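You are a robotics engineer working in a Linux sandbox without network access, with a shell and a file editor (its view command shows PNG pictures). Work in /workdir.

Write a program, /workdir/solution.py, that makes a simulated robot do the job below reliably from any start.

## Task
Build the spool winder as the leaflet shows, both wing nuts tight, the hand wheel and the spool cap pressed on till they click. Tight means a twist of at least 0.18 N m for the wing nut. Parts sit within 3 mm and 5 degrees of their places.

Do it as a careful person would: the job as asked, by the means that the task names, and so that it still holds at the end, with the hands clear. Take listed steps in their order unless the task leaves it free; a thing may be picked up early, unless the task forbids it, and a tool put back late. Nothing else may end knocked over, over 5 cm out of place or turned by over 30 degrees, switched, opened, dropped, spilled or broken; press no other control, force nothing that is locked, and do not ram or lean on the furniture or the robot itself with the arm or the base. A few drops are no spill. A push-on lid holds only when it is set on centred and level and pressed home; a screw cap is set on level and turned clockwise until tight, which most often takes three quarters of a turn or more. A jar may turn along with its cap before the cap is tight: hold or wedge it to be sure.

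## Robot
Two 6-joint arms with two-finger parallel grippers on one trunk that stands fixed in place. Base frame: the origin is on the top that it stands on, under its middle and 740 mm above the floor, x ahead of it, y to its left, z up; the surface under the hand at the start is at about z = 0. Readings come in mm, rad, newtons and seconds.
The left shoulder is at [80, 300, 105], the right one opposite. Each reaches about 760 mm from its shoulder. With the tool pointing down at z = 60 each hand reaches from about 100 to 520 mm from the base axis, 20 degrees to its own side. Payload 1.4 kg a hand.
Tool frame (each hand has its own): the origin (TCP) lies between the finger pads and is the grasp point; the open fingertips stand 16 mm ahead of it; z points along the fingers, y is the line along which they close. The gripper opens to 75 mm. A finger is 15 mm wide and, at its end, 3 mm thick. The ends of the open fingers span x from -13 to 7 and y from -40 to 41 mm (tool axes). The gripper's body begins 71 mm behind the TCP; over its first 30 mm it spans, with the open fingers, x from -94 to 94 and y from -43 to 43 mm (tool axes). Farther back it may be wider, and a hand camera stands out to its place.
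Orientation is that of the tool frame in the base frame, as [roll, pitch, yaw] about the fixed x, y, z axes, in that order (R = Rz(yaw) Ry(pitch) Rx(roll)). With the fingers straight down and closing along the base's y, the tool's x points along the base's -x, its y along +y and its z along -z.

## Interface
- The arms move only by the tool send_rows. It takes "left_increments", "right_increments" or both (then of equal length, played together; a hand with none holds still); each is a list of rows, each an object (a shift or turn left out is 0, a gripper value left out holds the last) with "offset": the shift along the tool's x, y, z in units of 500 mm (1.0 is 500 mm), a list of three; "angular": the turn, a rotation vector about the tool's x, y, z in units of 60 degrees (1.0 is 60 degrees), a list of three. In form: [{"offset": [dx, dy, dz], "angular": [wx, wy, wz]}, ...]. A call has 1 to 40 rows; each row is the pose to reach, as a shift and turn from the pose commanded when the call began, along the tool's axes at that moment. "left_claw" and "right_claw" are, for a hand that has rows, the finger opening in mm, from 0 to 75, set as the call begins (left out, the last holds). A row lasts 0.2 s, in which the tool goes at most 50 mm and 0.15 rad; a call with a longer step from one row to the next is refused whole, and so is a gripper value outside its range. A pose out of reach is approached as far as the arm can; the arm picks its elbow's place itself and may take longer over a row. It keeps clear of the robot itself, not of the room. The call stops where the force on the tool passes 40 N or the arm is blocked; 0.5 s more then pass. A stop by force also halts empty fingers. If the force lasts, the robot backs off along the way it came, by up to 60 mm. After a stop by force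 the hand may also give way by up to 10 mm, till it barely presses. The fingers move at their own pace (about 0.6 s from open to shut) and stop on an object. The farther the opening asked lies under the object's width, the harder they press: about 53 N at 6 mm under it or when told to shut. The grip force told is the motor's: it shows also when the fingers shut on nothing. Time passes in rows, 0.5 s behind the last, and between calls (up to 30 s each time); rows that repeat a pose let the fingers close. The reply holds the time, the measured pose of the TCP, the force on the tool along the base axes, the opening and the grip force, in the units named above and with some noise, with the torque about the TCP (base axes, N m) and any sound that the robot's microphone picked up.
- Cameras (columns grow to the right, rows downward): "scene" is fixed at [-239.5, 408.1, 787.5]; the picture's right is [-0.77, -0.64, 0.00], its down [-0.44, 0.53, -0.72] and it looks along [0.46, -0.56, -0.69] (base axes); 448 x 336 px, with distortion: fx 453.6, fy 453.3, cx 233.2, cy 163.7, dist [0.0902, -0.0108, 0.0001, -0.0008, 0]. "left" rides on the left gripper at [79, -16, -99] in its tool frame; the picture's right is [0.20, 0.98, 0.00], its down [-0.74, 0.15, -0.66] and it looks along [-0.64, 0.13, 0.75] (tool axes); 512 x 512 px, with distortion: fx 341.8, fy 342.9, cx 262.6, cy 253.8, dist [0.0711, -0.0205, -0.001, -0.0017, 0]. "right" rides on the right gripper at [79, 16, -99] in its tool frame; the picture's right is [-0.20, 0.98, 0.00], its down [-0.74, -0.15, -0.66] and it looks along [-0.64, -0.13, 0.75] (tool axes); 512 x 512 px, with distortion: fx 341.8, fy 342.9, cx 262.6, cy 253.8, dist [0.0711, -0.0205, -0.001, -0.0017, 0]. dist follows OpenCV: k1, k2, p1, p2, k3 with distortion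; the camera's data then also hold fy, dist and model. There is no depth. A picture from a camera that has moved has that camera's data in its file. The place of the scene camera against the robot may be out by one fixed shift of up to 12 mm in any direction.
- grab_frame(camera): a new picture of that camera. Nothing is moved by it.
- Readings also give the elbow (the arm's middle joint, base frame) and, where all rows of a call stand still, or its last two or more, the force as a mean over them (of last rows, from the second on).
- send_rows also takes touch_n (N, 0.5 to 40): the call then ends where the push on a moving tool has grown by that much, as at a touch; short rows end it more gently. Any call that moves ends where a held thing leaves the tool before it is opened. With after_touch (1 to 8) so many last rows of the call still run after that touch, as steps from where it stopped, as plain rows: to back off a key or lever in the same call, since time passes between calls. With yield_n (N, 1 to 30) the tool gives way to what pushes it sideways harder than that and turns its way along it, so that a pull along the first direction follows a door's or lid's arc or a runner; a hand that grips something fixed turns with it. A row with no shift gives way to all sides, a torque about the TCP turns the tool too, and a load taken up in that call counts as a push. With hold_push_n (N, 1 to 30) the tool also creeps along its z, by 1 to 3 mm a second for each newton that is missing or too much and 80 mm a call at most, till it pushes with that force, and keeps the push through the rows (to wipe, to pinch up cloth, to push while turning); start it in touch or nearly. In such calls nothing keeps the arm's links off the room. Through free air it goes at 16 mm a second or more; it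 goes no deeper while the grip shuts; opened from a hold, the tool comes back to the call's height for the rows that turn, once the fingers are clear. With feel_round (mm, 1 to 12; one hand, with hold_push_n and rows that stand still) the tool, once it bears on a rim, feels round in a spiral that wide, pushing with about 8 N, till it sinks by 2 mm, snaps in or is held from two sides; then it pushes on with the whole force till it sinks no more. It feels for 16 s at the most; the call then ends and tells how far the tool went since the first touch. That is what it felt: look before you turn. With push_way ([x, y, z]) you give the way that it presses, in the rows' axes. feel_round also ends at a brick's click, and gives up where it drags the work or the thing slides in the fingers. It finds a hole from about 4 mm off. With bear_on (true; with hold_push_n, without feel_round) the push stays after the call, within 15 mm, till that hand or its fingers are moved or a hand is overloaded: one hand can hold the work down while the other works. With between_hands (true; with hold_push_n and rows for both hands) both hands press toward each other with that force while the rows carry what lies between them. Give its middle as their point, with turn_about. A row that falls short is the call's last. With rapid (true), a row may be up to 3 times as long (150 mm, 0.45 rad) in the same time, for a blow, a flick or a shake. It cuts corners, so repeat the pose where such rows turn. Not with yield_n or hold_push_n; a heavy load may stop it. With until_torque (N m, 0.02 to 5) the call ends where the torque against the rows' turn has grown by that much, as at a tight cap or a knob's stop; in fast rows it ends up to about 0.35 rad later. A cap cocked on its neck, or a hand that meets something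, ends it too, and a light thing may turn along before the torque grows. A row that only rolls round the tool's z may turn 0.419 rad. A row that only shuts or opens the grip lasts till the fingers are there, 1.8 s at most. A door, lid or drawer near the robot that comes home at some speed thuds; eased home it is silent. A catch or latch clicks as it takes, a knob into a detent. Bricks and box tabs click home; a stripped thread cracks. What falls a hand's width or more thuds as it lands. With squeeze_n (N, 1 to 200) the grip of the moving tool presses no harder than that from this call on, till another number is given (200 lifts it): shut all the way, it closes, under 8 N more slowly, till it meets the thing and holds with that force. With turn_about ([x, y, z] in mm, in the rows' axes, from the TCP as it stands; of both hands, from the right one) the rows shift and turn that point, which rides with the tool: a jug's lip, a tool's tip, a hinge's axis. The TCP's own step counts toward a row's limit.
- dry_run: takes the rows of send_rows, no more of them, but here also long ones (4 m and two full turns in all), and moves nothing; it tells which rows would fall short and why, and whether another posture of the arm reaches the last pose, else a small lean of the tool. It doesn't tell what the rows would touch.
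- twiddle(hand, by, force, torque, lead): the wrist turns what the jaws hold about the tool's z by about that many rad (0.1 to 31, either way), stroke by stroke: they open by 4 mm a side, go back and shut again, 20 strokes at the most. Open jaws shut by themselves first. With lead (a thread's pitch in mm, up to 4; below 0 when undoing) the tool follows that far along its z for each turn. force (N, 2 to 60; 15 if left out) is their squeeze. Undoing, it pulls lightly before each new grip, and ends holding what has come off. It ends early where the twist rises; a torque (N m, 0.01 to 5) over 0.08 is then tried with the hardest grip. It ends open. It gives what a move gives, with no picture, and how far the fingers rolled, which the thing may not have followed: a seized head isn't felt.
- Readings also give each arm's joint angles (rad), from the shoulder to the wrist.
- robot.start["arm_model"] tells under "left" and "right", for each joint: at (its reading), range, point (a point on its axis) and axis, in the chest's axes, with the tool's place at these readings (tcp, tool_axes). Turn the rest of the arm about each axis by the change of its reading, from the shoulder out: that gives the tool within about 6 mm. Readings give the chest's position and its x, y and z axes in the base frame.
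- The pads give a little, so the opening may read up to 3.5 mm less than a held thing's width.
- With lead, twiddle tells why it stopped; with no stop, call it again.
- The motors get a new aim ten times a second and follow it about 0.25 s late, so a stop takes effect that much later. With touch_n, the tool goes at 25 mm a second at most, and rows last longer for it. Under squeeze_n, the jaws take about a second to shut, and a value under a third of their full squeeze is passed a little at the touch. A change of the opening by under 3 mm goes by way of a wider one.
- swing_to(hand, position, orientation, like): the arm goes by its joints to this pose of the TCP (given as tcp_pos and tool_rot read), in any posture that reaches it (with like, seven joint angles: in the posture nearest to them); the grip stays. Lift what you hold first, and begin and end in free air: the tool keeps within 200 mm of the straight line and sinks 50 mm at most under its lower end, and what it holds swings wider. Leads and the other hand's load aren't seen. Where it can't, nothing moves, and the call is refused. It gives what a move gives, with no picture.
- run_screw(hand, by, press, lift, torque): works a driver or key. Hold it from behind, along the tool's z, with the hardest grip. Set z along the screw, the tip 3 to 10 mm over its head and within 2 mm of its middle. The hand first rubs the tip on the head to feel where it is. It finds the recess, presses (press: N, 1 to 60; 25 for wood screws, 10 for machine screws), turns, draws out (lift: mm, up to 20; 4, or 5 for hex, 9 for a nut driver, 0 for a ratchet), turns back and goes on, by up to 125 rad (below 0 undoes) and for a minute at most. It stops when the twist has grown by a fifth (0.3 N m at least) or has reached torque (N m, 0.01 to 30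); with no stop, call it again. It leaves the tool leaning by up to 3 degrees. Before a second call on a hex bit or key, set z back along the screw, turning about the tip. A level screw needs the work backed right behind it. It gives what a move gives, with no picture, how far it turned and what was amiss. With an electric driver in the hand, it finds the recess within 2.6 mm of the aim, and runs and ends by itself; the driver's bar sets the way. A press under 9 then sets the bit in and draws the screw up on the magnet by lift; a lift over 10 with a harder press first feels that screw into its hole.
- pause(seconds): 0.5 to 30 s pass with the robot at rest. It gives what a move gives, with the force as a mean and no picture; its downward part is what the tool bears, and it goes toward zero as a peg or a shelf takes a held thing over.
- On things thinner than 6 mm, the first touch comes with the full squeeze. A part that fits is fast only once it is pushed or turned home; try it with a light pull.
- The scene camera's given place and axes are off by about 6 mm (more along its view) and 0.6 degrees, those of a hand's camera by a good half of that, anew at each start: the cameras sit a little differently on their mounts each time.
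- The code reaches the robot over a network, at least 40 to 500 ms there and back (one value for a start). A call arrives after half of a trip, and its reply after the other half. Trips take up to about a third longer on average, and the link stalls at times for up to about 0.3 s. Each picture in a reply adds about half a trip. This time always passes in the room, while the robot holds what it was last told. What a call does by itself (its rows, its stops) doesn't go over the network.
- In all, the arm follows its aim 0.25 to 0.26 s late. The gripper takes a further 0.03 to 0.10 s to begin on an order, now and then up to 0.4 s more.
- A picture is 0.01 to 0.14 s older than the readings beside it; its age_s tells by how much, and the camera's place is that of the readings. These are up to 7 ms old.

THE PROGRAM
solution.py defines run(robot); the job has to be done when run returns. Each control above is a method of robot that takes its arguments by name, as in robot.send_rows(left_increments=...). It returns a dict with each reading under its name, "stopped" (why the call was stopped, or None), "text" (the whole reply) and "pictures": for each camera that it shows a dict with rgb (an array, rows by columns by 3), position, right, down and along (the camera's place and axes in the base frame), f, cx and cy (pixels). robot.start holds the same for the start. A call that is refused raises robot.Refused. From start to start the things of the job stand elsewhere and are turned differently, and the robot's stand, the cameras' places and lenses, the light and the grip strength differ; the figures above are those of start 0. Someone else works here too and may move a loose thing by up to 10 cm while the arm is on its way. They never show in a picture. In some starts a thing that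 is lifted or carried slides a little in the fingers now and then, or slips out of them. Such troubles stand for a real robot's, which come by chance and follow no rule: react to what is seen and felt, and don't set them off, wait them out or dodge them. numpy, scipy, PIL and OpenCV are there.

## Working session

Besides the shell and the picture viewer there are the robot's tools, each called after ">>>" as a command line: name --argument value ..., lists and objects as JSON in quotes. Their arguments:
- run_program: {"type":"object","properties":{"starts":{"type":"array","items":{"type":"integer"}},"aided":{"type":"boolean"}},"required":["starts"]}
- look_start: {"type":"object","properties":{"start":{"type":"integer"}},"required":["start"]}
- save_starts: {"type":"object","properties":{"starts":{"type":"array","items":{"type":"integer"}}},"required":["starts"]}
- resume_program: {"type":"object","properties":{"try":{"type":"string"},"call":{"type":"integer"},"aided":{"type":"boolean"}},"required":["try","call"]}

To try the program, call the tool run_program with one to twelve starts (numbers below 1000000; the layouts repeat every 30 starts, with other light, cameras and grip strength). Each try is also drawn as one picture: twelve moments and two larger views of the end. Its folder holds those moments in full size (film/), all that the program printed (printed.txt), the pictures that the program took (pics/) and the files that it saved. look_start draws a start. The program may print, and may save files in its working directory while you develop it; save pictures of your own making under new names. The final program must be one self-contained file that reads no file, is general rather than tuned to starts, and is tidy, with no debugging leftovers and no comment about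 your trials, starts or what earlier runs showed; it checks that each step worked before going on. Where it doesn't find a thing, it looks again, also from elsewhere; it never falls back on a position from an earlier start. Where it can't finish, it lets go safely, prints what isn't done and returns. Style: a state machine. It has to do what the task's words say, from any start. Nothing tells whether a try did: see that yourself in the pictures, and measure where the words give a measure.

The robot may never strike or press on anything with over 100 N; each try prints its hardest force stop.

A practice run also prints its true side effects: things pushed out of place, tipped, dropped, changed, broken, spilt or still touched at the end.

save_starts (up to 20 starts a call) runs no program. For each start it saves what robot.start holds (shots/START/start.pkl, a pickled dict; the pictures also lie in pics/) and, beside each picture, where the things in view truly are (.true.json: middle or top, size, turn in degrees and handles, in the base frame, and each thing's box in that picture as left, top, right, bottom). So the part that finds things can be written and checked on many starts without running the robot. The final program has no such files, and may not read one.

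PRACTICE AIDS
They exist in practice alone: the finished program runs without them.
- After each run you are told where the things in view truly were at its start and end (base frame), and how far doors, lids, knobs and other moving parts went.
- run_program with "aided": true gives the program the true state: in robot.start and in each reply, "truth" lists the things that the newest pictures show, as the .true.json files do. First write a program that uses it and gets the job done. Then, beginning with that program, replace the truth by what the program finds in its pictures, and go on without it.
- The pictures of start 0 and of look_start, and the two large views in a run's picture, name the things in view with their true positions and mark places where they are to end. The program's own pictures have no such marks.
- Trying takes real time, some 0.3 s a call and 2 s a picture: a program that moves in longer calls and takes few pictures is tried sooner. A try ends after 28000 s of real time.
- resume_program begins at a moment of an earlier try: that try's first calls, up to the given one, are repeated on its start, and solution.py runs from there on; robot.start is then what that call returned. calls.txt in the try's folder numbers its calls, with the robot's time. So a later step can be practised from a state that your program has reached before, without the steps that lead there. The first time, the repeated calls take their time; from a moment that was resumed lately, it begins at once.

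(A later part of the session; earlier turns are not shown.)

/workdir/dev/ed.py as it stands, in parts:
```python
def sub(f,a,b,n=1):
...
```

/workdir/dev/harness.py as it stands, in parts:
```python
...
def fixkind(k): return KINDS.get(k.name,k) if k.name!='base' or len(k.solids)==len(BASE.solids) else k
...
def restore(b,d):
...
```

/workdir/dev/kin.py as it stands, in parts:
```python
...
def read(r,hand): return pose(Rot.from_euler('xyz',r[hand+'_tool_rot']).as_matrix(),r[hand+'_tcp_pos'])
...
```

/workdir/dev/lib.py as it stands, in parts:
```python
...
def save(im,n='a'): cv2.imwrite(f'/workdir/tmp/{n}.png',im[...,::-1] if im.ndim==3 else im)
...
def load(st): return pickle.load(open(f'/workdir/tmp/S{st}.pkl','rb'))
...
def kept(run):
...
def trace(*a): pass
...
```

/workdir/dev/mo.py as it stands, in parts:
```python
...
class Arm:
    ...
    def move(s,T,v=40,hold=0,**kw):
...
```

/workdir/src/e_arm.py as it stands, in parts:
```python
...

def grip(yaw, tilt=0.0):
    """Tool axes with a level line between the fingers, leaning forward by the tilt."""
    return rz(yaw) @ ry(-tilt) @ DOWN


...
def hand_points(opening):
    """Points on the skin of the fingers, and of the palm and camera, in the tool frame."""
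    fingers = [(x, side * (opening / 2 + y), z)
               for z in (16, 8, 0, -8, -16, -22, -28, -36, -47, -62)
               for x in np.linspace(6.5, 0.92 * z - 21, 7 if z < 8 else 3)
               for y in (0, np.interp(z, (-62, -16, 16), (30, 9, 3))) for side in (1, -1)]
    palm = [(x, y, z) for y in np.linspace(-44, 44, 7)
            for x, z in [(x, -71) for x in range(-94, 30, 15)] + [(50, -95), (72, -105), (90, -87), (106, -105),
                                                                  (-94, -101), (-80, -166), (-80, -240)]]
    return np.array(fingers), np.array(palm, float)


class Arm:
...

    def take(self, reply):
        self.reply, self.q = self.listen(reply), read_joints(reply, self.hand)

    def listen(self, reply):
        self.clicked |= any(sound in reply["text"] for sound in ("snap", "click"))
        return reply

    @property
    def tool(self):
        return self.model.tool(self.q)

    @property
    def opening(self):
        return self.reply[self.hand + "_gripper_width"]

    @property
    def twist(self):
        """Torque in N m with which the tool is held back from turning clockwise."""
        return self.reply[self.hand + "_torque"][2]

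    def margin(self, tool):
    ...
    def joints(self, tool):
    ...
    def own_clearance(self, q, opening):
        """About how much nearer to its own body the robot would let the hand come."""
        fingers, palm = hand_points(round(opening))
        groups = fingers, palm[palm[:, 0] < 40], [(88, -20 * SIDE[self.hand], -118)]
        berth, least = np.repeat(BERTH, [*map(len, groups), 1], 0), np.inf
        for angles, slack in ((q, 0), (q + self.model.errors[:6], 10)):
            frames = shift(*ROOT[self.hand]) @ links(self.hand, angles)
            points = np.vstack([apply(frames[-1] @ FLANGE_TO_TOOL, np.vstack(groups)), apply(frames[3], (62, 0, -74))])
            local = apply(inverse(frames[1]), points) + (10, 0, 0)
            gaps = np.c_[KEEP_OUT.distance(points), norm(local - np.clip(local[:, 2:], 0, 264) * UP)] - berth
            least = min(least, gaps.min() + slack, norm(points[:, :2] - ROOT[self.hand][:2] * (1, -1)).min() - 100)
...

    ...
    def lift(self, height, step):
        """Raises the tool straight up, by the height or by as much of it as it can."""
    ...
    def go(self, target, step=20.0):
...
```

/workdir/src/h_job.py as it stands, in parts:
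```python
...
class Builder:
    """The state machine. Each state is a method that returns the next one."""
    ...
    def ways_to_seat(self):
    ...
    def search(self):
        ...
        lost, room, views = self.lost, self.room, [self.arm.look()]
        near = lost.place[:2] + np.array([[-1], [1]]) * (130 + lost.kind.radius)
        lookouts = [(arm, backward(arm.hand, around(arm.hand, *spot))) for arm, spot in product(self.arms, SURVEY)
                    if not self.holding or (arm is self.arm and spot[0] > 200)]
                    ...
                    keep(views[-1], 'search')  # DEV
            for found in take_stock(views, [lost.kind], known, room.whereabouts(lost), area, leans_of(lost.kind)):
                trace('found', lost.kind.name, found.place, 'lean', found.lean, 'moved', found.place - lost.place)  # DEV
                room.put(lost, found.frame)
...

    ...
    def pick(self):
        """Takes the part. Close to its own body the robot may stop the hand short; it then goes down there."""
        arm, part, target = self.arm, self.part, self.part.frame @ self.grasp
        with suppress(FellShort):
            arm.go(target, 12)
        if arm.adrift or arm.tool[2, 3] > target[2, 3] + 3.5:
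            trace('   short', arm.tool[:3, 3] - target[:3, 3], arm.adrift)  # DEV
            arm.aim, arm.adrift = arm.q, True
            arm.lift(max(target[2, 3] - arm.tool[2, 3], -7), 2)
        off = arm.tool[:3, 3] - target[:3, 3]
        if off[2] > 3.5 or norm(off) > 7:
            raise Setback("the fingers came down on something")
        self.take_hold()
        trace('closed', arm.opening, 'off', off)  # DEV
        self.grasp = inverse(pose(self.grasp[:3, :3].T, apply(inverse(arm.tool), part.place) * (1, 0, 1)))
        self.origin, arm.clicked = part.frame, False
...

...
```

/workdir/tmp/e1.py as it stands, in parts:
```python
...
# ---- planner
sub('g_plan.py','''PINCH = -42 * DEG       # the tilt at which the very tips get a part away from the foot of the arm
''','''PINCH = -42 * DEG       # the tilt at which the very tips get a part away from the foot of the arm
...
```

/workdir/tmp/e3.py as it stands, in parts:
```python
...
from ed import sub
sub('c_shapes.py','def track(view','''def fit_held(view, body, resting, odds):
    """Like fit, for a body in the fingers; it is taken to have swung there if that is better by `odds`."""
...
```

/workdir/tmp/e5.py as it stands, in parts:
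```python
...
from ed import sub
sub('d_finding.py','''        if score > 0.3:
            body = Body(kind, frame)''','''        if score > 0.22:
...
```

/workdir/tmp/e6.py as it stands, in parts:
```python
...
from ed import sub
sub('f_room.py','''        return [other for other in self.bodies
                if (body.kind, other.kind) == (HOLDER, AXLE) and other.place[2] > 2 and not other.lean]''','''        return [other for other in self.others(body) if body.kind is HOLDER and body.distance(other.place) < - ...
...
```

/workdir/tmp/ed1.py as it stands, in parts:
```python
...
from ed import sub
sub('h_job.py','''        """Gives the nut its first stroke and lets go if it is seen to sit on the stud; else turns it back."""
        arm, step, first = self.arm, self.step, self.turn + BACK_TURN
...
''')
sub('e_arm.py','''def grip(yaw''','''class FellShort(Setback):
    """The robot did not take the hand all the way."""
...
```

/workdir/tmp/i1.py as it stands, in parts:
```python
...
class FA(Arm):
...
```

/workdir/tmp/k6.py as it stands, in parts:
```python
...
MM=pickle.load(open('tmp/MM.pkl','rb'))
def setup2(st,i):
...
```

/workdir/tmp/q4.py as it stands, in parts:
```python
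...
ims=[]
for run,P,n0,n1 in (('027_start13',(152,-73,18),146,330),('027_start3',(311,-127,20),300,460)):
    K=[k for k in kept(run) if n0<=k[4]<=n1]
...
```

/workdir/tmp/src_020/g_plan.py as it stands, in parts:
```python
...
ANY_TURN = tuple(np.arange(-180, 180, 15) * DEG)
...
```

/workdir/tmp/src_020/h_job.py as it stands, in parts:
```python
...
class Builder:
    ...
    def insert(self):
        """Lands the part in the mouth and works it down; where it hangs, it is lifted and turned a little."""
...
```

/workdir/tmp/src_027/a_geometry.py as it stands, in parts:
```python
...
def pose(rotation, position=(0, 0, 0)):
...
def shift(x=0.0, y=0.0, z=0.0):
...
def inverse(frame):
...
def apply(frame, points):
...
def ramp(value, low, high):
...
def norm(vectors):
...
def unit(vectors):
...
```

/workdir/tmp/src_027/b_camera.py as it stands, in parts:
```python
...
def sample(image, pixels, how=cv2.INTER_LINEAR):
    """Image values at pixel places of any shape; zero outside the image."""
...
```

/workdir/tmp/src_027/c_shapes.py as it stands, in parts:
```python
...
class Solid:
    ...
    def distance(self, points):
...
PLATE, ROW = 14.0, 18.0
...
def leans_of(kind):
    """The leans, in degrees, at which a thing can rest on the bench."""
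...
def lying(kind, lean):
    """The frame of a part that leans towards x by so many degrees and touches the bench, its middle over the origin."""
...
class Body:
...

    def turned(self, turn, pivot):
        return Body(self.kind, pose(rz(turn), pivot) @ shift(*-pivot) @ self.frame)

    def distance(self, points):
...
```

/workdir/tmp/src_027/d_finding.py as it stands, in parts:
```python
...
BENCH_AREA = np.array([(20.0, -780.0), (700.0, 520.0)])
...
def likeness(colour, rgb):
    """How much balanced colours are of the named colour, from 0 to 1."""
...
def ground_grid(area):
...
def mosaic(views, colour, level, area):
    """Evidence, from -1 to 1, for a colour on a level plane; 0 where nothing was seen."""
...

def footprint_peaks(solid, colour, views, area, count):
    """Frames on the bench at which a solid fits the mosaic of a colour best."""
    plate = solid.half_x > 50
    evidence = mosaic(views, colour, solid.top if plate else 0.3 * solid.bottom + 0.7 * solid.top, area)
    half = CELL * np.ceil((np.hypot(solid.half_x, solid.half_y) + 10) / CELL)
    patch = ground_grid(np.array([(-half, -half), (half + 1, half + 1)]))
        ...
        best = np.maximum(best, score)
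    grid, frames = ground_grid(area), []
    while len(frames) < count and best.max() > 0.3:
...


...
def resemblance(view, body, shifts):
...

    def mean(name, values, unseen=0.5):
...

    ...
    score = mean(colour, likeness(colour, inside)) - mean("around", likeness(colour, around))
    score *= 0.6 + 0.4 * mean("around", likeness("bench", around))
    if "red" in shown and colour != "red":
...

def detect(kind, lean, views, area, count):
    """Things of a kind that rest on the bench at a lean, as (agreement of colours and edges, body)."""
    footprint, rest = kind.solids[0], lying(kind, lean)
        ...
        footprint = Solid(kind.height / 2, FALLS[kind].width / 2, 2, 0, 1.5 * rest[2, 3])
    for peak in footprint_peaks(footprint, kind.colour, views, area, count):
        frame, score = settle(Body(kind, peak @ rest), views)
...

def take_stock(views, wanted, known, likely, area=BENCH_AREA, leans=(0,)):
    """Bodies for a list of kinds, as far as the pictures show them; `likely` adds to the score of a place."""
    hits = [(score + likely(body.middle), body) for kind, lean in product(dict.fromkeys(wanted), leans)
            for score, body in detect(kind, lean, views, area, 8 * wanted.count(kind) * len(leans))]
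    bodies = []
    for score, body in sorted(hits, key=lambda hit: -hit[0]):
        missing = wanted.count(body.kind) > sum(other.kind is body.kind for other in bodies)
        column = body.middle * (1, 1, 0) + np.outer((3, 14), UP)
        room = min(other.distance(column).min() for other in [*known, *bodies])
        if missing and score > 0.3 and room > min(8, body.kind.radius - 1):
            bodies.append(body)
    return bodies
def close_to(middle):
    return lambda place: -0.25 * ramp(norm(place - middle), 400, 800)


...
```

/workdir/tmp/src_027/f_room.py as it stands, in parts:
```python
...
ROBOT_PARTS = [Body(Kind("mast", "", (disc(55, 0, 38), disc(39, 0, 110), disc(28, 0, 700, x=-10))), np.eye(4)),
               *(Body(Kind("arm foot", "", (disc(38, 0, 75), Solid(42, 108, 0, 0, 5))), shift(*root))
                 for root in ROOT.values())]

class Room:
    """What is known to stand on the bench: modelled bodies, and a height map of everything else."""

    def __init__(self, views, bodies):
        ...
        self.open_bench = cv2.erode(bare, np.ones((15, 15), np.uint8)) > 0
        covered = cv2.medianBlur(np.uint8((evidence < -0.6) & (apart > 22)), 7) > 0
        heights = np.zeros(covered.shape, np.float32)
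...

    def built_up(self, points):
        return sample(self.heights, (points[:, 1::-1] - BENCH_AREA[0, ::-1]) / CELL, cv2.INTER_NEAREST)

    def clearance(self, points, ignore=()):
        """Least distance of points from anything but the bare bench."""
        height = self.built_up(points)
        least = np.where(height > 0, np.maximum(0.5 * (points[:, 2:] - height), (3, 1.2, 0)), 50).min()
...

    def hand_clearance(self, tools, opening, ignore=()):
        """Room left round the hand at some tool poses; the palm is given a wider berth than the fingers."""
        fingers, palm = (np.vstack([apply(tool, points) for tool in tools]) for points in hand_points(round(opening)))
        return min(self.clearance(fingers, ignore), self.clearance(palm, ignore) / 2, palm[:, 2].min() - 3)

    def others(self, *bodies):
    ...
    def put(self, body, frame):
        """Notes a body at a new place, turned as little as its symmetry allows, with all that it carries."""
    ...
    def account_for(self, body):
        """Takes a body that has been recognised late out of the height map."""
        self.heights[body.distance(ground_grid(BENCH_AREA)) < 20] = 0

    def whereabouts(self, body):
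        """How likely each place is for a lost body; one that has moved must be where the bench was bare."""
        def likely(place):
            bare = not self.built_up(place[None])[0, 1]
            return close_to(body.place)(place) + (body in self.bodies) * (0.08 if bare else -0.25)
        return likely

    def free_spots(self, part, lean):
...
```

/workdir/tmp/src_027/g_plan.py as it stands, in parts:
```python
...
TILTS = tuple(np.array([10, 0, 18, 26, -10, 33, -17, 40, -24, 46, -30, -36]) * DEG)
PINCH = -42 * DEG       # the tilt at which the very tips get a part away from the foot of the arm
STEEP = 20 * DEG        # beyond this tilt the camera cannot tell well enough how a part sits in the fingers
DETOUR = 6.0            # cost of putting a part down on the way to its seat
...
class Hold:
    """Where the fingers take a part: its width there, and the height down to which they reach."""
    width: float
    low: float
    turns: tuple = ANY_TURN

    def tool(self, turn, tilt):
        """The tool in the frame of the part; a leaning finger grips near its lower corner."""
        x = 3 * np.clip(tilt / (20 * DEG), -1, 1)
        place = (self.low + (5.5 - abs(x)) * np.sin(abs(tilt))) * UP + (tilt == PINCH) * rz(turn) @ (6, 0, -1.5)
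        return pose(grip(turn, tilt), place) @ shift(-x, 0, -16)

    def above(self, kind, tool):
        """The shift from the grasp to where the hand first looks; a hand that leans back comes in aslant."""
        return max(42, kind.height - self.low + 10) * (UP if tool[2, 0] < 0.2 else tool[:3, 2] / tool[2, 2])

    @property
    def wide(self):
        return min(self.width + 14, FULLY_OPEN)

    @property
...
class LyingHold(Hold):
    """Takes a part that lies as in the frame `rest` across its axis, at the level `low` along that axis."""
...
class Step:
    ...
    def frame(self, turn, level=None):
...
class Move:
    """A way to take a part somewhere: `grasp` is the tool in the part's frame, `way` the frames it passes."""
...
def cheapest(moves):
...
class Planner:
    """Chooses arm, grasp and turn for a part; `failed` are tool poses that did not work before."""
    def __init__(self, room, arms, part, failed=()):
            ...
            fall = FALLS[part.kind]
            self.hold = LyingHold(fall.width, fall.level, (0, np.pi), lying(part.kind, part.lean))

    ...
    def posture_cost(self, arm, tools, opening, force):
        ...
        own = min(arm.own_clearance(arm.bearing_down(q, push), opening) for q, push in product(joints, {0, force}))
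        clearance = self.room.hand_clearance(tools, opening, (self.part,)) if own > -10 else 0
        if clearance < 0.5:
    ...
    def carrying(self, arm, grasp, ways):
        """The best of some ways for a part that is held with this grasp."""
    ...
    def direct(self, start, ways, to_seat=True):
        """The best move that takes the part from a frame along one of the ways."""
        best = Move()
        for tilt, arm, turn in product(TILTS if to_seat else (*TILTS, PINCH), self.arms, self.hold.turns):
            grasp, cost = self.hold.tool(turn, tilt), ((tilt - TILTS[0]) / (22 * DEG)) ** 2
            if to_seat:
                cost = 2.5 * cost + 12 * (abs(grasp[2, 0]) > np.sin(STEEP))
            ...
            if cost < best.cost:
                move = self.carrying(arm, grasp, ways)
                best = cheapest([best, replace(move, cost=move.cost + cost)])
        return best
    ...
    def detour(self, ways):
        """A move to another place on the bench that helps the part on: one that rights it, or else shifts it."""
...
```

```bash
cd /workdir; cp tmp/src_027/e_arm.py src/e_arm.py; cat > tmp/ed2.py <<'E'
import sys;sys.path.insert(0,'dev')
from ed import sub
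sub('h_job.py','''        """Takes the part. Close to its own body the robot may stop the hand short; it then goes down there."""
        arm, part, target = self.arm, self.part, self.part.frame @ self.grasp
        with suppress(FellShort):
            arm.go(target, 12)
        if arm.adrift or arm.tool[2, 3] > target[2, 3] + 3.5:
            trace('   short', arm.tool[:3, 3] - target[:3, 3], arm.adrift)  # DEV
            arm.aim, arm.adrift = arm.q, True
            arm.lift(max(target[2, 3] - arm.tool[2, 3], -7), 2)
        off = arm.tool[:3, 3] - target[:3, 3]
        if off[2] > 3.5 or norm(off) > 7:
''','''        """Takes the part, which the fingers centre and bring in line with their pads."""
        arm, part, target = self.arm, self.part, self.part.frame @ self.grasp
        arm.go(target, 12)
        off = arm.tool[:3, 3] - target[:3, 3]
        if off[2] > 3.5 or norm(off) > 7:
''')
sub('h_job.py','''        self.grasp = inverse(pose(self.grasp[:3, :3].T, apply(''','''        self.grasp = inverse(pose(squared(self.grasp)[:3, :3].T, apply(''')
sub('e_arm.py','''               for y in (0, np.interp(z, (-62, -16, 16), (30, 9, 3))) for side in (1, -1)]
''','''               for y in (0, np.interp(z, (-62, -16, 16), (30, 9, 3))) for side in (1, -1)]
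    heels = [(x, y * (opening / 2 + 20), z) for x, z in ((-78, -52), (-92, -52)) for y in np.linspace(-1, 1, 9)]
''')
sub('e_arm.py','return np.array(fingers), np','return np.array(fingers + heels), np')
sub('g_plan.py','''PINCH = -42 * DEG       # the tilt at which the very tips get a part away from the foot of the arm
''','')
sub('g_plan.py','''    """Where the fingers take a part: its width there, and the height down to which they reach."""
    width: float
    low: float
    turns: tuple = ANY_TURN

    def tool(self, turn, tilt):
        """The tool in the frame of the part; a leaning finger grips near its lower corner."""
        x = 3 * np.clip(tilt / (20 * DEG), -1, 1)
        place = (self.low + (5.5 - abs(x)) * np.sin(abs(tilt))) * UP + (tilt == PINCH) * rz(turn) @ (6, 0, -1.5)
        return pose(grip(turn, tilt), place) @ shift(-x, 0, -16)

    def above(self, kind, tool):
        """The shift from the grasp to where the hand first looks; a hand that leans back comes in aslant."""
        return max(42, kind.height - self.low + 10) * (UP if tool[2, 0] < 0.2 else tool[:3, 2] / tool[2, 2])
''','''    """Where the fingers take a part: its width there, and the height down to which they reach.

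    `cant` tells by how many degrees the hand may lean sideways to get the part out of a corner.
    """
    width: float
    low: float
    cant: float = 0.0
    turns: tuple = ANY_TURN

    def tool(self, turn, tilt, cant=0.0):
        """The tool in the frame of the part; a leaning finger grips near its lower corner."""
        x, low = 3 * np.clip(tilt / (20 * DEG), -1, 1), max(self.low, 1.5 + abs(cant) * self.wide / 2)
        return pose(grip(turn, tilt, cant), (low + (5.5 - abs(x)) * np.sin(abs(tilt))) * UP) @ shift(-x, 0, -16)

    def above(self, kind, tool):
        """The shift from the grasp to where the hand first looks; a hand that leans back or aside comes in aslant."""
        way = UP - tool[2, 1] * tool[:3, 1] if tool[2, 0] < 0.2 else tool[:3, 2]
        return max(42, kind.height - self.low + 10) * way / way[2]
''')
sub('g_plan.py','''    def tool(self, turn, tilt):
        tip = pose(grip(turn, tilt), apply(self.rest, self.low * UP)) @ shift(z=4)
        tip[2, 3] = max(tip[2, 3], 0.5 + 5.5 * np.sin(abs(tilt)))
        return inverse(self.rest) @ tip @ shift(z=-16)


HOLDS = {AXLE: Hold(8, 15), CRANK: Hold(14, 12.5), SMALL_IDLER: Hold(31, 2), LARGE_IDLER: Hold(43, 2),
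         SPINDLE: Hold(14, 19), PILLAR: Hold(16, 3), BRIDGE: Hold(26, 1.8, (0, np.pi)),
         NUT: Hold(14, 2, (0, np.pi)), COLLAR: Hold(36, 1.8), WHEEL: Hold(56, 7),
         SPOOL: Hold(58, 16), CAP: Hold(26, 3), POST: Hold(16, 22), ROLLER: Hold(22, 1.8)}
''','''    def tool(self, turn, tilt, cant=0.0):
        tip = pose(grip(turn, tilt, cant), apply(self.rest, self.low * UP)) @ shift(z=4)
        tip[2, 3] = max(tip[2, 3], 0.5 + 5.5 * np.sin(abs(tilt)) + abs(cant) * self.width / 2)
        return inverse(self.rest) @ tip @ shift(z=-16)


def squared(grasp):
    """A grasp turned so that the pads lie along the axis of the part."""
    across = grasp[:3, 1]
    return pose(rot(np.arcsin(across[2]) * unit(np.cross(UP, across))) @ grasp[:3, :3], grasp[:3, 3])


HOLDS = {AXLE: Hold(8, 15), CRANK: Hold(14, 12.5, 9), SMALL_IDLER: Hold(31, 2, 7), LARGE_IDLER: Hold(43, 2, 6),
         SPINDLE: Hold(14, 19, 7), PILLAR: Hold(16, 3, 14), BRIDGE: Hold(26, 1.8, 6, (0, np.pi)),
         NUT: Hold(14, 2, 7, (0, np.pi)), COLLAR: Hold(36, 1.8, 4), WHEEL: Hold(56, 7, 8),
         SPOOL: Hold(58, 16, 8), CAP: Hold(26, 3, 13), POST: Hold(16, 22, 9), ROLLER: Hold(22, 1.8, 14)}
''')
sub('g_plan.py','LyingHold(fall.width, fall.level, (0, np.pi),','LyingHold(fall.width, fall.level, 12, (0, np.pi),')
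sub('g_plan.py','''        best = Move()
        for tilt, arm, turn in product(TILTS if to_seat else (*TILTS, PINCH), self.arms, self.hold.turns):
            grasp, cost = self.hold.tool(turn, tilt), ((tilt - TILTS[0]) / (22 * DEG)) ** 2
''','''        best, cants = Move(), (0,) if to_seat else np.array([0, 1, -1]) * self.hold.cant * DEG
        for cant, tilt, arm, turn in product(cants, TILTS, self.arms, self.hold.turns):
            grasp, cost = self.hold.tool(turn, tilt, cant), ((tilt - TILTS[0]) / (22 * DEG)) ** 2 + 4 * (cant != 0)
''')
sub('g_plan.py','''                move = self.carrying(arm, grasp, ways)
                best = cheapest([best, replace(move, cost=move.cost + cost)])''','''                move = self.carrying(arm, squared(grasp), ways)
                best = cheapest([best, replace(move, cost=move.cost + cost, grasp=grasp)])''')
sub('e_arm.py','''def grip(yaw, tilt=0.0):
    """Tool axes with a level line between the fingers, leaning forward by the tilt."""
    return rz(yaw) @ ry(-tilt) @ DOWN''','''def grip(yaw, tilt=0.0, cant=0.0):
    """Tool axes that lean forward by the tilt; the line between the fingers is off level by the cant."""
    return rz(yaw) @ rx(cant) @ ry(-tilt) @ DOWN''')
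E
python3 tmp/ed2.py; cat tmp/i1.py; cat > tmp/n10.py <<'E'
import sys; sys.path.insert(0,'tmp')
from i1 import *
exec('MM='+open('tmp/k6.py').read().split('\nMM=')[1].split('if __name__')[0])
def best(room,a,p,h,cs):
    B=(-99,)
    for c,t,w in product(cs,TILTS,ANY_TURN):
        T=p.frame@h.tool(w,t,c*h.cant*DEG);ab=h.above(p.kind,T);W=[shift(*s*ab)@T for s in (0,0.5,1)]
        if a.margin(T)<0.08 or a.own_clearance(a.joints(T),h.wide)<B[0] or min(map(a.margin,W))<0.08: continue
        o=[a.own_clearance(a.joints(x),h.wide) for x in W]
        if min(o)>B[0] and room.hand_clearance(W,h.wide,(p,))>0.5: B=(round(min(o)),round(t/DEG),round(w/DEG),c,np.round(o))
    return B
if __name__=='__main__':
  for st,i in [(6,16),(10,16),(20,16),(23,17),(22,6),(0,15),(11,17),(21,18),(4,6),(12,17)][int(sys.argv[1])::2]:
    room,base,s,p=setup2(st,i);R=sorted((best(room,FA('right',M['right']),p,HOLDS[s.kind],(0,1,-1)) for M in MM),key=lambda r:r[0])
    print(st,s.kind.name,p.place[:2].round(),[R[i][0] for i in (0,1,2,4,6,12,23)],'worst',R[0],'median',R[12],flush=True)
E
python3 tmp/n10.py 0 & python3 tmp/n10.py 1; wait
```

```text
import sys; sys.path.insert(0,'dev')
from lib import *
import harness
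class FA(Arm):
    def __init__(s,h,m): s.hand=h;s.model=m;s.q=m.joints(around(h,*PARKED))
def say(m): return f'{m.arm.hand[0]}{np.degrees(np.arcsin(-m.grasp[2,0])):.0f}/{m.cost:.1f}'
def trav(room,m):
    a=m.arm
    try:
        T=shift(z=42)@m.part.frame@m.grasp;room.route(a,T,m.hold.wide);a.q=a.joints(shift(z=-26)@T);room.route(a,m.way[0]@m.grasp,m.hold.width,apply(inverse(m.grasp),m.part.kind.skin));a.q=a.joints(m.way[0]@m.grasp);room.route(a,around(a.hand,*PARKED),m.hold.loose);return ''
    except Setback as e: return f'[{e}]'
def plan(room,M,thr=4):
    B=room.bodies;arms=[FA(h,M[h]) for h in M];base=next(b for b in B if b.kind is BASE);O=''
    for s in LEAFLET:
        ways=[[base.frame@f for f in s.way(w)] for w in s.turns or np.random.rand()*1.57+np.array((0,1.57,3.14,4.71))];P=[Planner(room,arms,b) for b in B if b.kind is s.kind];o=f' {s.kind.name.split()[-1][:3]}:'
        if not P: O+=o+'MISSING';continue
        m=cheapest(p.direct(p.part.frame,ways) for p in P)
        if not m.arm:
            m=cheapest(p.detour(ways) for p in P)
            if m.arm: o+='F'+say(m)+trav(room,m)+f'{m.way[-1][:2,3]}>';m.part.frame=m.way[-1];m=Planner(room,arms,m.part).direct(m.part.frame,ways)
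        if m.arm: o+=say(m)+trav(room,m)
        else: o+=f'NONE{P[0].part.place[:2].round()}'
        p=m.part or P[0].part;B.remove(p);c=m.cost
        if s.kind is NUT: w=Planner(room,sorted(arms,key=lambda a:a is not m.arm),p).winding(base.frame@s.frame(0));o+='W'+(say(w) if w.arm else 'NONE');c=max(c,w.cost-2)
        if c>thr or '[' in o: O+=o
        base.kind=joined(base.kind,s.kind,s.frame(0))
    return O
def draw(room):
    im=cv2.applyColorMap((np.sqrt(room.heights[...,1]/270)*255).astype('u1'),cv2.COLORMAP_TURBO)[...,::-1].copy();im[room.open_bench]=(70,60,40)
    for b in room.bodies+ROBOT_PARTS: cv2.polylines(im,[((apply(b.frame,b.kind.solids[0].outline()[0])[:,:2]-BENCH_AREA[0])/CELL)[:,::-1].astype('i4')],True,(255,255,255))
    return im[::-1,::-1]
if __name__=='__main__':
  ims=[]
  for st in map(int,sys.argv[1:]):
    V,M,T=load(st)
    B=[Body(harness.KINDS[n],f) for n,f in pickle.load(open(f'tmp/B{st}.pkl','rb'))];B+=axles_in(next(b for b in B if b.kind is HOLDER),V)
    room=Room(V,B);t2=time.process_time()
    pickle.dump(room,open(f'tmp/R{st}.pkl','wb'));ims.append(draw(room));o=plan(room,M)
    print(st,'%.0fs'%(time.process_time()-t2),o,flush=True)
  save(tile(ims,3),'a'+sys.argv[1])
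10 spool cap [ 137. -318.] [8, 11, 12, 14, 15, 18, 23] worst (8, -36, -45, -1, array([ 8., 22., 27.])) median (18, -30, -45, -1, array([18., 29., 30.]))
6 spool cap [ 122. -361.] [5, 8, 8, 9, 9, 11, 13] worst (5, -36, 0, 1, array([ 5., 15., 24.])) median (11, -36, 0, 1, array([11., 20., 29.]))
23 guide post [ 152. -276.] [18, 19, 19, 22, 23, 24, 28] worst (18, -17, -30, 0, array([18., 22., 24.])) median (24, -24, -30, -1, array([24., 30., 33.]))
20 spool cap [ 134. -351.] [9, 12, 14, 15, 16, 18, 21] worst (9, -24, 15, 1, array([ 9., 15., 20.])) median (18, -36, 30, 1, array([18., 26., 33.]))
0 spool [ 170. -282.] [35, 36, 37, 38, 39, 41, 43] worst (35, -36, -30, -1, array([35., 36., 40.])) median (41, -30, -30, -1, array([41., 44., 47.]))
22 large idler [ 162. -331.] [20, 22, 24, 27, 28, 31, 38] worst (20, -24, -60, -1, array([20., 29., 33.])) median (31, -24, -60, -1, array([31., 39., 43.]))
21 guide roller [ 160. -258.] [38, 40, 40, 45, 45, 46, 50] worst (38, -24, 0, -1, array([38., 46., 47.])) median (46, -24, -15, -1, array([46., 51., 53.]))
11 guide post [  62. -428.] [4, 4, 9, 9, 13, 16, 24] worst (4, -10, -90, -1, array([ 5.,  4., 14.])) median (16, -17, -90, -1, array([16., 23., 31.]))
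12 guide post [ 160. -348.] [29, 32, 34, 35, 35, 39, 42] worst (29, -24, -75, -1, array([29., 38., 43.])) median (39, -17, -60, -1, array([39., 45., 47.]))
4 large idler [ 149. -231.] [29, 33, 33, 33, 34, 36, 41] worst (29, -17, 0, -1, array([29., 32., 35.])) median (36, -30, -15, -1, array([36., 46., 48.]))
```

```bash
cd /workdir; cat > tmp/ed3.py <<'E'
import sys;sys.path.insert(0,'dev')
from ed import sub
sub('e_arm.py','''    heels = [(x, y * (opening / 2 + 20), z) for x, z in ((-78, -52), (-92, -52)) for y in np.linspace(-1, 1, 9)]
''','''    heels = [(x, y * (opening / 2 + 10), -52) for x in (-80, -92) for y in np.linspace(-1, 1, 7)]
''')
sub('e_arm.py','return np.array(fingers + heels), np','return np.array(fingers), np.array(heels), np')
sub('e_arm.py','of the fingers, and of the palm and camera,','of the fingers, of their heels, and of the palm and camera,')
sub('e_arm.py','''        fingers, palm = hand_points(round(opening))
        groups = fingers, palm[palm[:, 0] < 40], [''','''        fingers, heels, palm = hand_points(round(opening))
        groups = fingers, [*heels, *palm[palm[:, 0] < 40]], [''')
sub('e_arm.py','[*heels, *palm[palm[:, 0] < 40]]','np.vstack([heels, palm[palm[:, 0] < 40]])')
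sub('f_room.py','''    def hand_clearance(self, tools, opening, ignore=()):
        """Room left round the hand at some tool poses; the palm is given a wider berth than the fingers."""
        fingers, palm = (np.vstack([apply(tool, points) for tool in tools]) for points in hand_points(round(opening)))
        return min(self.clearance(fingers, ignore), self.clearance(palm, ignore) / 2, palm[:, 2].min() - 3)
''','''    def hand_clearance(self, tools, opening, part):
        """Room left round a hand that deals with a part; the palm is given a wider berth than the fingers."""
        fingers, heels, palm = (np.vstack([apply(tool, points) for tool in tools])
                                for points in hand_points(round(opening)))
        fingers[:, 2] = np.maximum(fingers[:, 2], part.floor + 3)
        return min(self.clearance(np.vstack([fingers, heels - 2 * UP]), [part]), self.clearance(palm, [part]) / 2,
                   heels[:, 2].min() - 1, palm[:, 2].min() - 3)
''')
sub('c_shapes.py','''    def turned(self, turn, pivot):''','''    @property
    def floor(self):
        """The level of what it rests on: the bench or the plate of the base."""
        return PLATE * (apply(self.frame, self.kind.skin)[:, 2].min() > PLATE / 2)

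    def turned(self, turn, pivot):''')
sub('d_finding.py','''likeness("bench", around))''','''likeness("slate" if body.floor else "bench", around))''')
sub('d_finding.py','''def footprint_peaks(solid, colour, views, area, count):
    """Frames on the bench at which a solid fits the mosaic of a colour best."""
    plate = solid.half_x > 50
    evidence = mosaic(views, colour, solid.top if plate else 0.3 * solid.bottom + 0.7 * solid.top, area)
''','''def footprint_peaks(solid, colour, floor, views, area, count):
    """Frames on a level floor at which a solid fits the mosaic of a colour best."""
    plate = solid.half_x > 50
    evidence = mosaic(views, colour, floor + (solid.top if plate else 0.3 * solid.bottom + 0.7 * solid.top), area)
''')
sub('d_finding.py','''    grid, frames = ground_grid(area), []''','''    grid, frames = ground_grid(area) + floor * UP, []''')
sub('d_finding.py','''def detect(kind, lean, views, area, count):
    """Things of a kind that rest on the bench at a lean,''','''def detect(kind, lean, floor, views, area, count):
    """Things of a kind that rest on a level floor at a lean,''')
sub('d_finding.py','footprint_peaks(footprint, kind.colour, views,','footprint_peaks(footprint, kind.colour, floor, views,')
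sub('d_finding.py','''def take_stock(views, wanted, known, likely, area=BENCH_AREA, leans=(0,)):
    """Bodies for a list of kinds, as far as the pictures show them; `likely` adds to the score of a place."""
    hits = [(score + likely(body.middle), body) for kind, lean in product(dict.fromkeys(wanted), leans)
            for score, body in detect(kind, lean, views, area, 8 * wanted.count(kind) * len(leans))]
''','''def take_stock(views, wanted, known, likely, floors=((0.0, BENCH_AREA),), leans=(0,)):
    """Bodies for a list of kinds, as far as the pictures show them; `likely` adds to the score of a place."""
    hits = [(score + likely(body), body) for kind, lean, (floor, area) in product(dict.fromkeys(wanted), leans, floors)
            for score, body in detect(kind, lean, floor, views, area, 8 * wanted.count(kind) * len(leans))]
''')
sub('d_finding.py','''        column = body.middle * (1, 1, 0) + np.outer((3, 14), UP)
        room = min(other.distance(column).min() for other in [*known, *bodies])
        if missing and score > 0.3 and room > min(8, body.kind.radius - 1):
''','''        column = body.middle * (1, 1, 0) + np.outer(body.floor + 9 if body.floor else (3, 14), UP)
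        room = min(other.distance(column).min() for other in [*known, *bodies])
        trace('      hit', body.kind.name, body.lean, body.middle, round(score, 2), round(room)) if len(wanted) == 1 and score > 0.15 else 0  # DEV
        if missing and score > 0.3 and room > min(8, body.kind.radius - 1):
''')
sub('d_finding.py','''    return lambda place: -0.25 * ramp(norm(place - middle), 400, 800)
''','''    return lambda body: -0.25 * ramp(norm(body.middle - middle), 400, 800)


def area_round(body, margin):
    return body.place[:2] + np.array([[-1], [1]]) * (body.kind.radius + margin)
''')
E
python3 tmp/ed3.py; cat > tmp/q8.py <<'E'
import sys;sys.path.insert(0,'dev')
from lib import *
V,M,T=load(3)
ev=mosaic(V,'bench',0.,BENCH_AREA);ev2=mosaic(V,'steel',5.,BENCH_AREA)
g=ground_grid(BENCH_AREA)
for p in [(115,-741.5)]+[t['centre'][:2] for t in T if t['name']=='wing nut']:
    m=norm(g[...,:2]-p)<6;print(p,ev[m].mean(),ev2[m].mean())
save(cv2.resize(np.vstack([(127+127*e).astype('u1')[::-1,::-1] for e in (ev,ev2)]),None,fx=2,fy=2))
E
python3 tmp/q8.py
```

```text
(115, -741.5) -0.20633281282229554 0.9770946169076591
[83.0, -7.0] -0.29687142072105827 0.843005100622879
[347.0, 127.0] -0.07370917932230366 0.6929155233233972
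```

View /workdir/tmp/a.png

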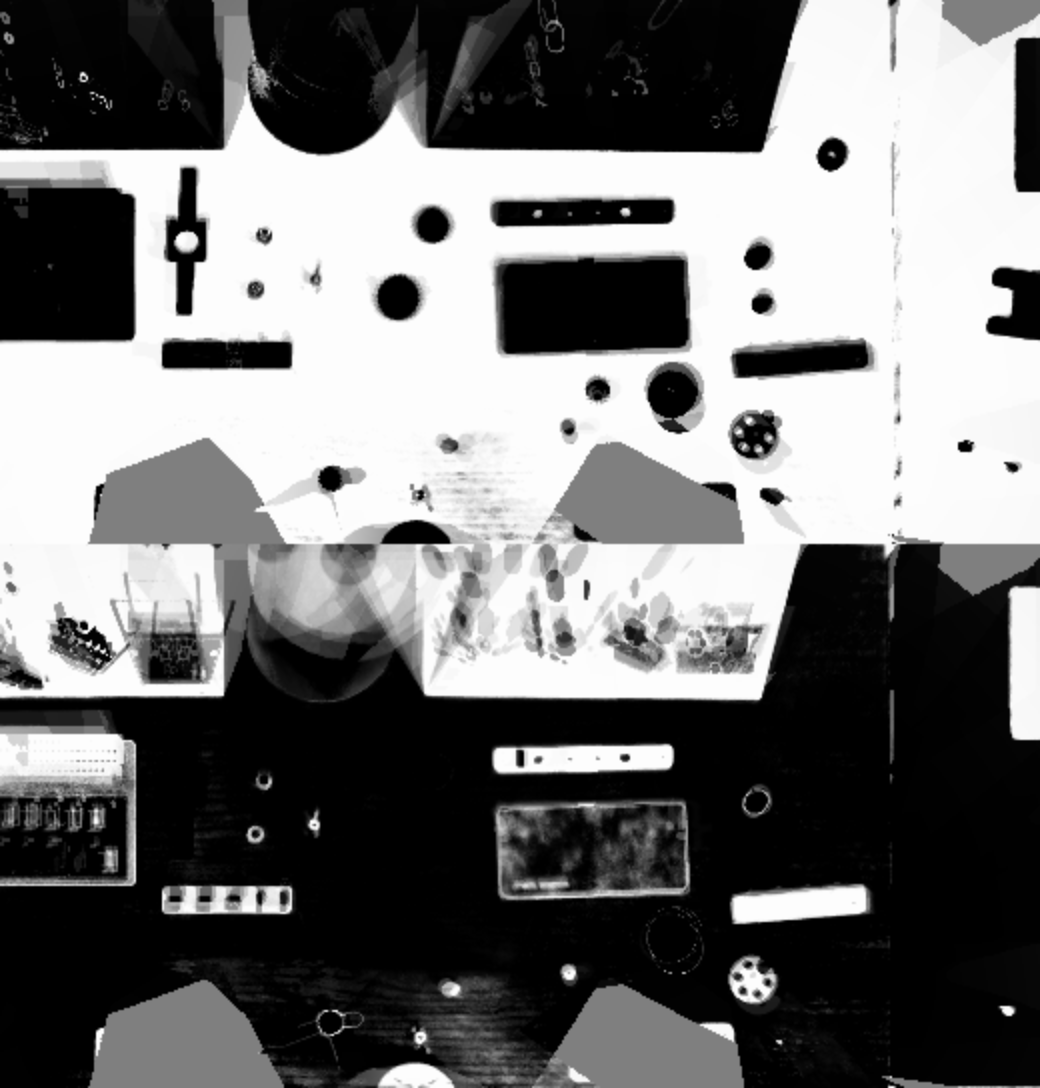

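```bash
cd /workdir; cat > tmp/ed4.py <<'E'
import sys;sys.path.insert(0,'dev')
from ed import sub
sub('f_room.py','''        covered = cv2.medianBlur(''','''        self.foreign = cv2.dilate(np.uint8((cv2.blur(evidence, (3, 3)) < -0.1) & (apart > 14)), np.ones((7, 7)))
        covered = cv2.medianBlur(''')
sub('f_room.py','''    def built_up(self, points):
        return sample(self.heights, (points[:, 1::-1] - BENCH_AREA[0, ::-1]) / CELL, cv2.INTER_NEAREST)

''','')
sub('f_room.py','height = self.built_up(points)','height = read_map(self.heights, points)')
sub('f_room.py','''class Room:
''','''def read_map(cells, points):
    return sample(cells, (points[:, 1::-1] - BENCH_AREA[0, ::-1]) / CELL, cv2.INTER_NEAREST)


class Room:
''')
sub('f_room.py','''        """Takes a body that has been recognised late out of the height map."""
        self.heights[body.distance(ground_grid(BENCH_AREA)) < 20] = 0

    def whereabouts(self, body):
        """How likely each place is for a lost body; one that has moved must be where the bench was bare."""
        def likely(place):
            bare = not self.built_up(place[None])[0, 1]
            return close_to(body.place)(place) + (body in self.bodies) * (0.08 if bare else -0.25)
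        return likely
''','''        """Takes a body that has been recognised late out of the maps."""
        under = body.distance(ground_grid(BENCH_AREA)) < 20
        self.heights[under] = self.foreign[under] = 0

    def whereabouts(self, lost):
        """How likely a find is to be the lost body; one that has moved must be where nothing else was seen."""
        def likely(find):
            beneath = find.middle * (1, 1, 0) + UP
            if find.floor and all(body.distance(beneath) > 0 for body in self.others(lost)):
                return -1.0
            taken = read_map(self.foreign, beneath[None])[0] and not find.floor
            return close_to(lost.place)(find) + (lost in self.bodies) * (-0.3 if taken else 0.08)
        return likely
''')
sub('g_plan.py','self.room.hand_clearance(tools, opening, (self.part,))','self.room.hand_clearance(tools, opening, self.part)')
sub('h_job.py','''        near = lost.place[:2] + np.array([[-1], [1]]) * (130 + lost.kind.radius)
''','''        near, on_plate = area_round(lost, 130), [(PLATE, area_round(self.base, 0))] * (lost.kind in FALLS)
''')
sub('h_job.py','''            for found in take_stock(views, [lost.kind], known, room.whereabouts(lost), area, leans_of(lost.kind)):
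''','''            for found in take_stock(views, [lost.kind], known, room.whereabouts(lost), [(0.0, area), *on_plate],
                                    leans_of(lost.kind)):
''')
E
python3 tmp/ed4.py; sed -i 's/^KINDS=/Room.foreign=np.zeros(ground_grid(BENCH_AREA).shape[:2],"u1")\nKINDS=/' dev/harness.py; cat > tmp/q9.py <<'E'
import sys;sys.path.insert(0,'dev')
from harness import *
import lib
lib.trace=print
def builder(f):
    name,n,d=pickle.load(open(glob.glob(f)[0],'rb'))
    b=Builder.__new__(Builder);b.arms=[Arm.__new__(Arm) for _ in 'lr'];restore(b,d);return b
if __name__=='__main__':
  for run,cp,n0,n1 in (('027_start13','*recover_c173*',173,199),('027_start3','*recover_c314*',314,337)):
    b=builder(f'runs/{run}/cp_{cp}');room=b.room;lost=b.part;room.put(lost,lost.frame)
    K=kept(run);V=[k[0] for k in K if n0<k[4]<=n1];print(len(V),[k[4] for k in K if n0<k[4]<=n1+20])
    t=time.time()
    F=take_stock(V,[lost.kind],room.others(lost)+ROBOT_PARTS,room.whereabouts(lost),[(0.,area_round(lost,130)),(PLATE,area_round(b.base,0))],leans_of(lost.kind))
    print(time.time()-t,[(f.middle,f.lean) for f in F])
    if F:
        for flip in (0,1):
            room.put(lost,F[0].turned(np.pi*flip,F[0].middle).frame);P=Planner(room,b.arms,lost)
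            t=time.time();print(P.direct(lost.frame,b.ways_to_seat()).cost,P.detour(b.ways_to_seat()).cost,time.time()-t)
E
python3 tmp/q9.py
```

```text
4 [184, 189, 193, 197, 202, 206, 210, 214, 218]
      hit axle 90 [152.75 -71.05  17.9 ] 0.51 9
      hit axle 90 [273.75  25.45  17.9 ] 0.43 9
      hit axle 0 [224.75 -45.55  31.  ] 0.37 -2
      hit axle 90 [344.75  -1.55  17.9 ] 0.37 9
      hit axle 0 [145.25 -63.55  31.  ] 0.35 -2
      hit axle 0 [257.25 -38.05  31.  ] 0.31 -2
      hit axle 0 [155.75 -83.55  31.  ] 0.31 1
      hit axle 90 [334.25  37.95  17.9 ] 0.29 9
      hit axle 0 [296.25 -33.05  31.  ] 0.28 2
      hit axle 90 [289.25  29.95  17.9 ] 0.28 9
      hit axle 90 [321.75 -56.05  17.9 ] 0.27 9
      hit axle 90 [277.82  36.66   3.9 ] 0.27 -3
      hit axle 90 [169.82 -91.84   3.9 ] 0.25 -2
      hit axle 90 [235.32 -75.34   3.9 ] 0.25 -3
      hit axle 90 [196.82 -84.84   3.9 ] 0.24 -2
      hit axle 90 [200.32 -84.34   3.9 ] 0.24 -2
      hit axle 90 [ 244.32 -160.84    3.9 ] 0.24 -1
      hit axle 0 [154.32 -81.84  17.  ] 0.24 -3
      hit axle 0 [ 47.82 -13.34  17.  ] 0.24 -5
      hit axle 90 [321.82 -54.34   3.9 ] 0.23 -3
      hit axle 0 [154.82 -82.34  17.  ] 0.23 -3
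      hit axle 90 [273.82 -65.84   3.9 ] 0.22 -3
      hit axle 90 [231.75 -35.05  17.9 ] 0.22 8
      hit axle 90 [116.82 -18.34   3.9 ] 0.21 2
      hit axle 90 [347.25 -12.55  17.9 ] 0.21 6
      hit axle 90 [299.82  42.16   3.9 ] 0.2 -3
      hit axle 0 [ 229.82 -163.84   17.  ] 0.2 -2
      hit axle 90 [154.25  11.45  17.9 ] 0.19 9
      hit axle 0 [328.75   5.45  31.  ] 0.19 9
      hit axle 90 [169.75  14.95  17.9 ] 0.18 9
      hit axle 90 [214.25  25.95  17.9 ] 0.18 9
      hit axle 0 [ 250.32 -163.34   17.  ] 0.18 -3
      hit axle 90 [226.25  28.95  17.9 ] 0.17 9
11.593984365463257 [(array([152.75, -71.05,  17.9 ]), 90)]
20.50848004614479 5.456416133014523 5.588221311569214
28.73757699363519 6.463499793790687 3.818582534790039
4 [324, 328, 332, 336, 341, 345, 349, 353, 357]
      hit wing nut 123 [ 270.54 -139.32   19.56] 0.32 9
      hit wing nut 123 [ 270.54 -138.82   19.56] 0.3 -1
      hit wing nut 123 [ 308.04 -125.32   19.56] 0.28 9
      hit wing nut 123 [ 308.04 -124.82   19.56] 0.27 9
      hit wing nut 123 [ 325.54 -274.82   19.56] 0.27 -1
      hit wing nut 123 [ 272.54 -172.82   19.56] 0.26 9
      hit wing nut 0 [ 261.62 -263.08    7.75] 0.26 1
      hit wing nut 123 [ 259.62 -267.08    5.56] 0.25 3
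      hit wing nut 123 [ 272.04 -175.32   19.56] 0.25 9
      hit wing nut 90 [ 308.54 -128.82   20.87] 0.24 9
      hit wing nut 90 [ 266.54 -178.32   20.87] 0.24 9
      hit wing nut 0 [ 311.04 -113.82   21.75] 0.24 7
      hit wing nut 123 [ 326.54 -290.32   19.56] 0.23 3
      hit wing nut 90 [ 352.04 -149.32   20.87] 0.23 -1
      hit wing nut 90 [ 267.54 -138.82   20.87] 0.23 1
      hit wing nut 0 [ 357.54 -303.82   21.75] 0.22 8
      hit wing nut 0 [ 357.04 -267.82   21.75] 0.22 7
      hit wing nut 123 [ 351.04 -147.82   19.56] 0.22 -1
      hit wing nut 0 [ 274.54 -144.32   21.75] 0.21 -2
      hit wing nut 90 [ 333.54 -282.82   20.87] 0.2 -1
      hit wing nut 90 [ 266.62 -133.58    6.87] 0.2 -3
      hit wing nut 123 [ 270.12 -135.08    5.56] 0.2 -3
      hit wing nut 123 [ 341.54 -332.32   19.56] 0.2 3
      hit wing nut 90 [ 370.62 -233.08    6.87] 0.19 1
      hit wing nut 123 [ 342.04 -332.32   19.56] 0.19 4
      hit wing nut 90 [ 346.04 -327.82   20.87] 0.19 3
      hit wing nut 0 [ 258.62 -201.08    7.75] 0.19 2
      hit wing nut 123 [ 259.62 -233.58    5.56] 0.19 2
      hit wing nut 90 [ 342.54 -327.82   20.87] 0.19 0
      hit wing nut 90 [ 266.54 -170.82   20.87] 0.19 9
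      hit wing nut 90 [ 309.62 -109.08    6.87] 0.19 -1
      hit wing nut 90 [ 261.12 -266.58    6.87] 0.19 2
      hit wing nut 90 [ 332.54 -325.82   20.87] 0.18 -2
      hit wing nut 123 [ 356.54 -296.82   19.56] 0.18 8
      hit wing nut 90 [ 357.12 -143.58    6.87] 0.18 -3
      hit wing nut 90 [ 356.62 -142.58    6.87] 0.17 -3
      hit wing nut 0 [ 260.62 -232.58    7.75] 0.17 1
      hit wing nut 123 [ 356.04 -267.82   19.56] 0.17 6
      hit wing nut 90 [ 358.04 -269.82   20.87] 0.17 8
      hit wing nut 90 [ 259.12 -249.08    6.87] 0.17 3
      hit wing nut 123 [ 260.62 -114.58    5.56] 0.16 -3
      hit wing nut 90 [ 259.12 -229.58    6.87] 0.16 3
      hit wing nut 90 [ 261.62 -114.58    6.87] 0.16 -3
55.53344249725342 [(array([ 270.54, -139.32,   19.56]), 123)]
inf inf 164.09438252449036
inf inf 140.4361321926117
```

```bash
cd /workdir; cat > tmp/q10.py <<'E'
import sys; sys.path.insert(0,'tmp')
from i1 import *
st=0
M=pickle.load(open('tmp/models.pkl','rb'))[st];room=pickle.load(open(f'tmp/R{st}.pkl','rb'))
for x in room.bodies: x.kind=harness.fixkind(x.kind)
arms=[FA(h,M[h]) for h in M];base=next(b for b in room.bodies if b.kind is BASE);room.bodies=[base]
for kind,f in FALLS.items():
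    for lean,to in f.rests.items():
        h=LyingHold(f.width,f.level,12,(0,np.pi),lying(kind,lean));o=[]
        for turn,tilt in product(h.turns,TILTS):
            g=h.tool(turn,tilt);T=[lying(kind,l)@g for l in (lean,to)]
            c=[min(apply(t,hand_points(round(h.wide))[1])[:,2].min()-1,apply(t,hand_points(30)[2])[:,2].min()-3) for t in T]
            o.append((round(min(c),1),round(tilt/DEG),round(np.degrees(np.arcsin(-T[1][2,0]))),np.round(c)))
        print(kind.name,lean,to,sorted(o,key=lambda x:-x[0])[:2])
E
python3 tmp/q10.py
```

```text
axle 90 0 [(np.float64(2.1), 46, -44, array([8., 2.])), (np.float64(1.0), -36, 54, array([4., 1.]))]
crank gear 131 50 [(np.float64(22.9), 46, -35, array([25., 23.])), (np.float64(20.7), -36, 45, array([21., 28.]))]
spindle gear 100 15 [(np.float64(13.3), 46, -39, array([13., 21.])), (np.float64(9.3), 40, -45, array([27.,  9.]))]
small idler 90 20 [(np.float64(23.9), -30, 40, array([24., 25.])), (np.float64(18.4), 40, -30, array([30., 18.]))]
small idler 180 92 [(np.float64(1.1), -36, 52, array([6., 1.])), (np.float64(0.6), 46, -42, array([11.,  1.]))]
large idler 90 20 [(np.float64(27.0), -30, 40, array([30., 27.])), (np.float64(22.5), 46, -24, array([23., 32.]))]
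large idler 180 91 [(np.float64(4.6), 46, -43, array([11.,  5.])), (np.float64(4.3), -36, 53, array([6., 4.]))]
pillar 90 12 [(np.float64(9.0), 46, -32, array([ 9., 14.])), (np.float64(5.8), -30, 48, array([16.,  6.]))]
wing nut 90 8 [(np.float64(8.3), 46, -36, array([ 8., 11.])), (np.float64(3.7), -36, 46, array([ 4., 15.]))]/workdir/tmp/q10.py:13: RuntimeWarning: invalid value encountered in arcsin
  o.append((round(min(c),1),round(tilt/DEG),round(np.degrees(np.arcsin(-T[1][2,0]))),np.round(c)))
Traceback (most recent call last):
  File "/workdir/tmp/q10.py", line 13, in <module>
    o.append((round(min(c),1),round(tilt/DEG),round(np.degrees(np.arcsin(-T[1][2,0]))),np.round(c)))
                                              ~~~~~^^^^^^^^^^^^^^^^^^^^^^^^^^^^^^^^^^^
ValueError: cannot convert float NaN to integer
```

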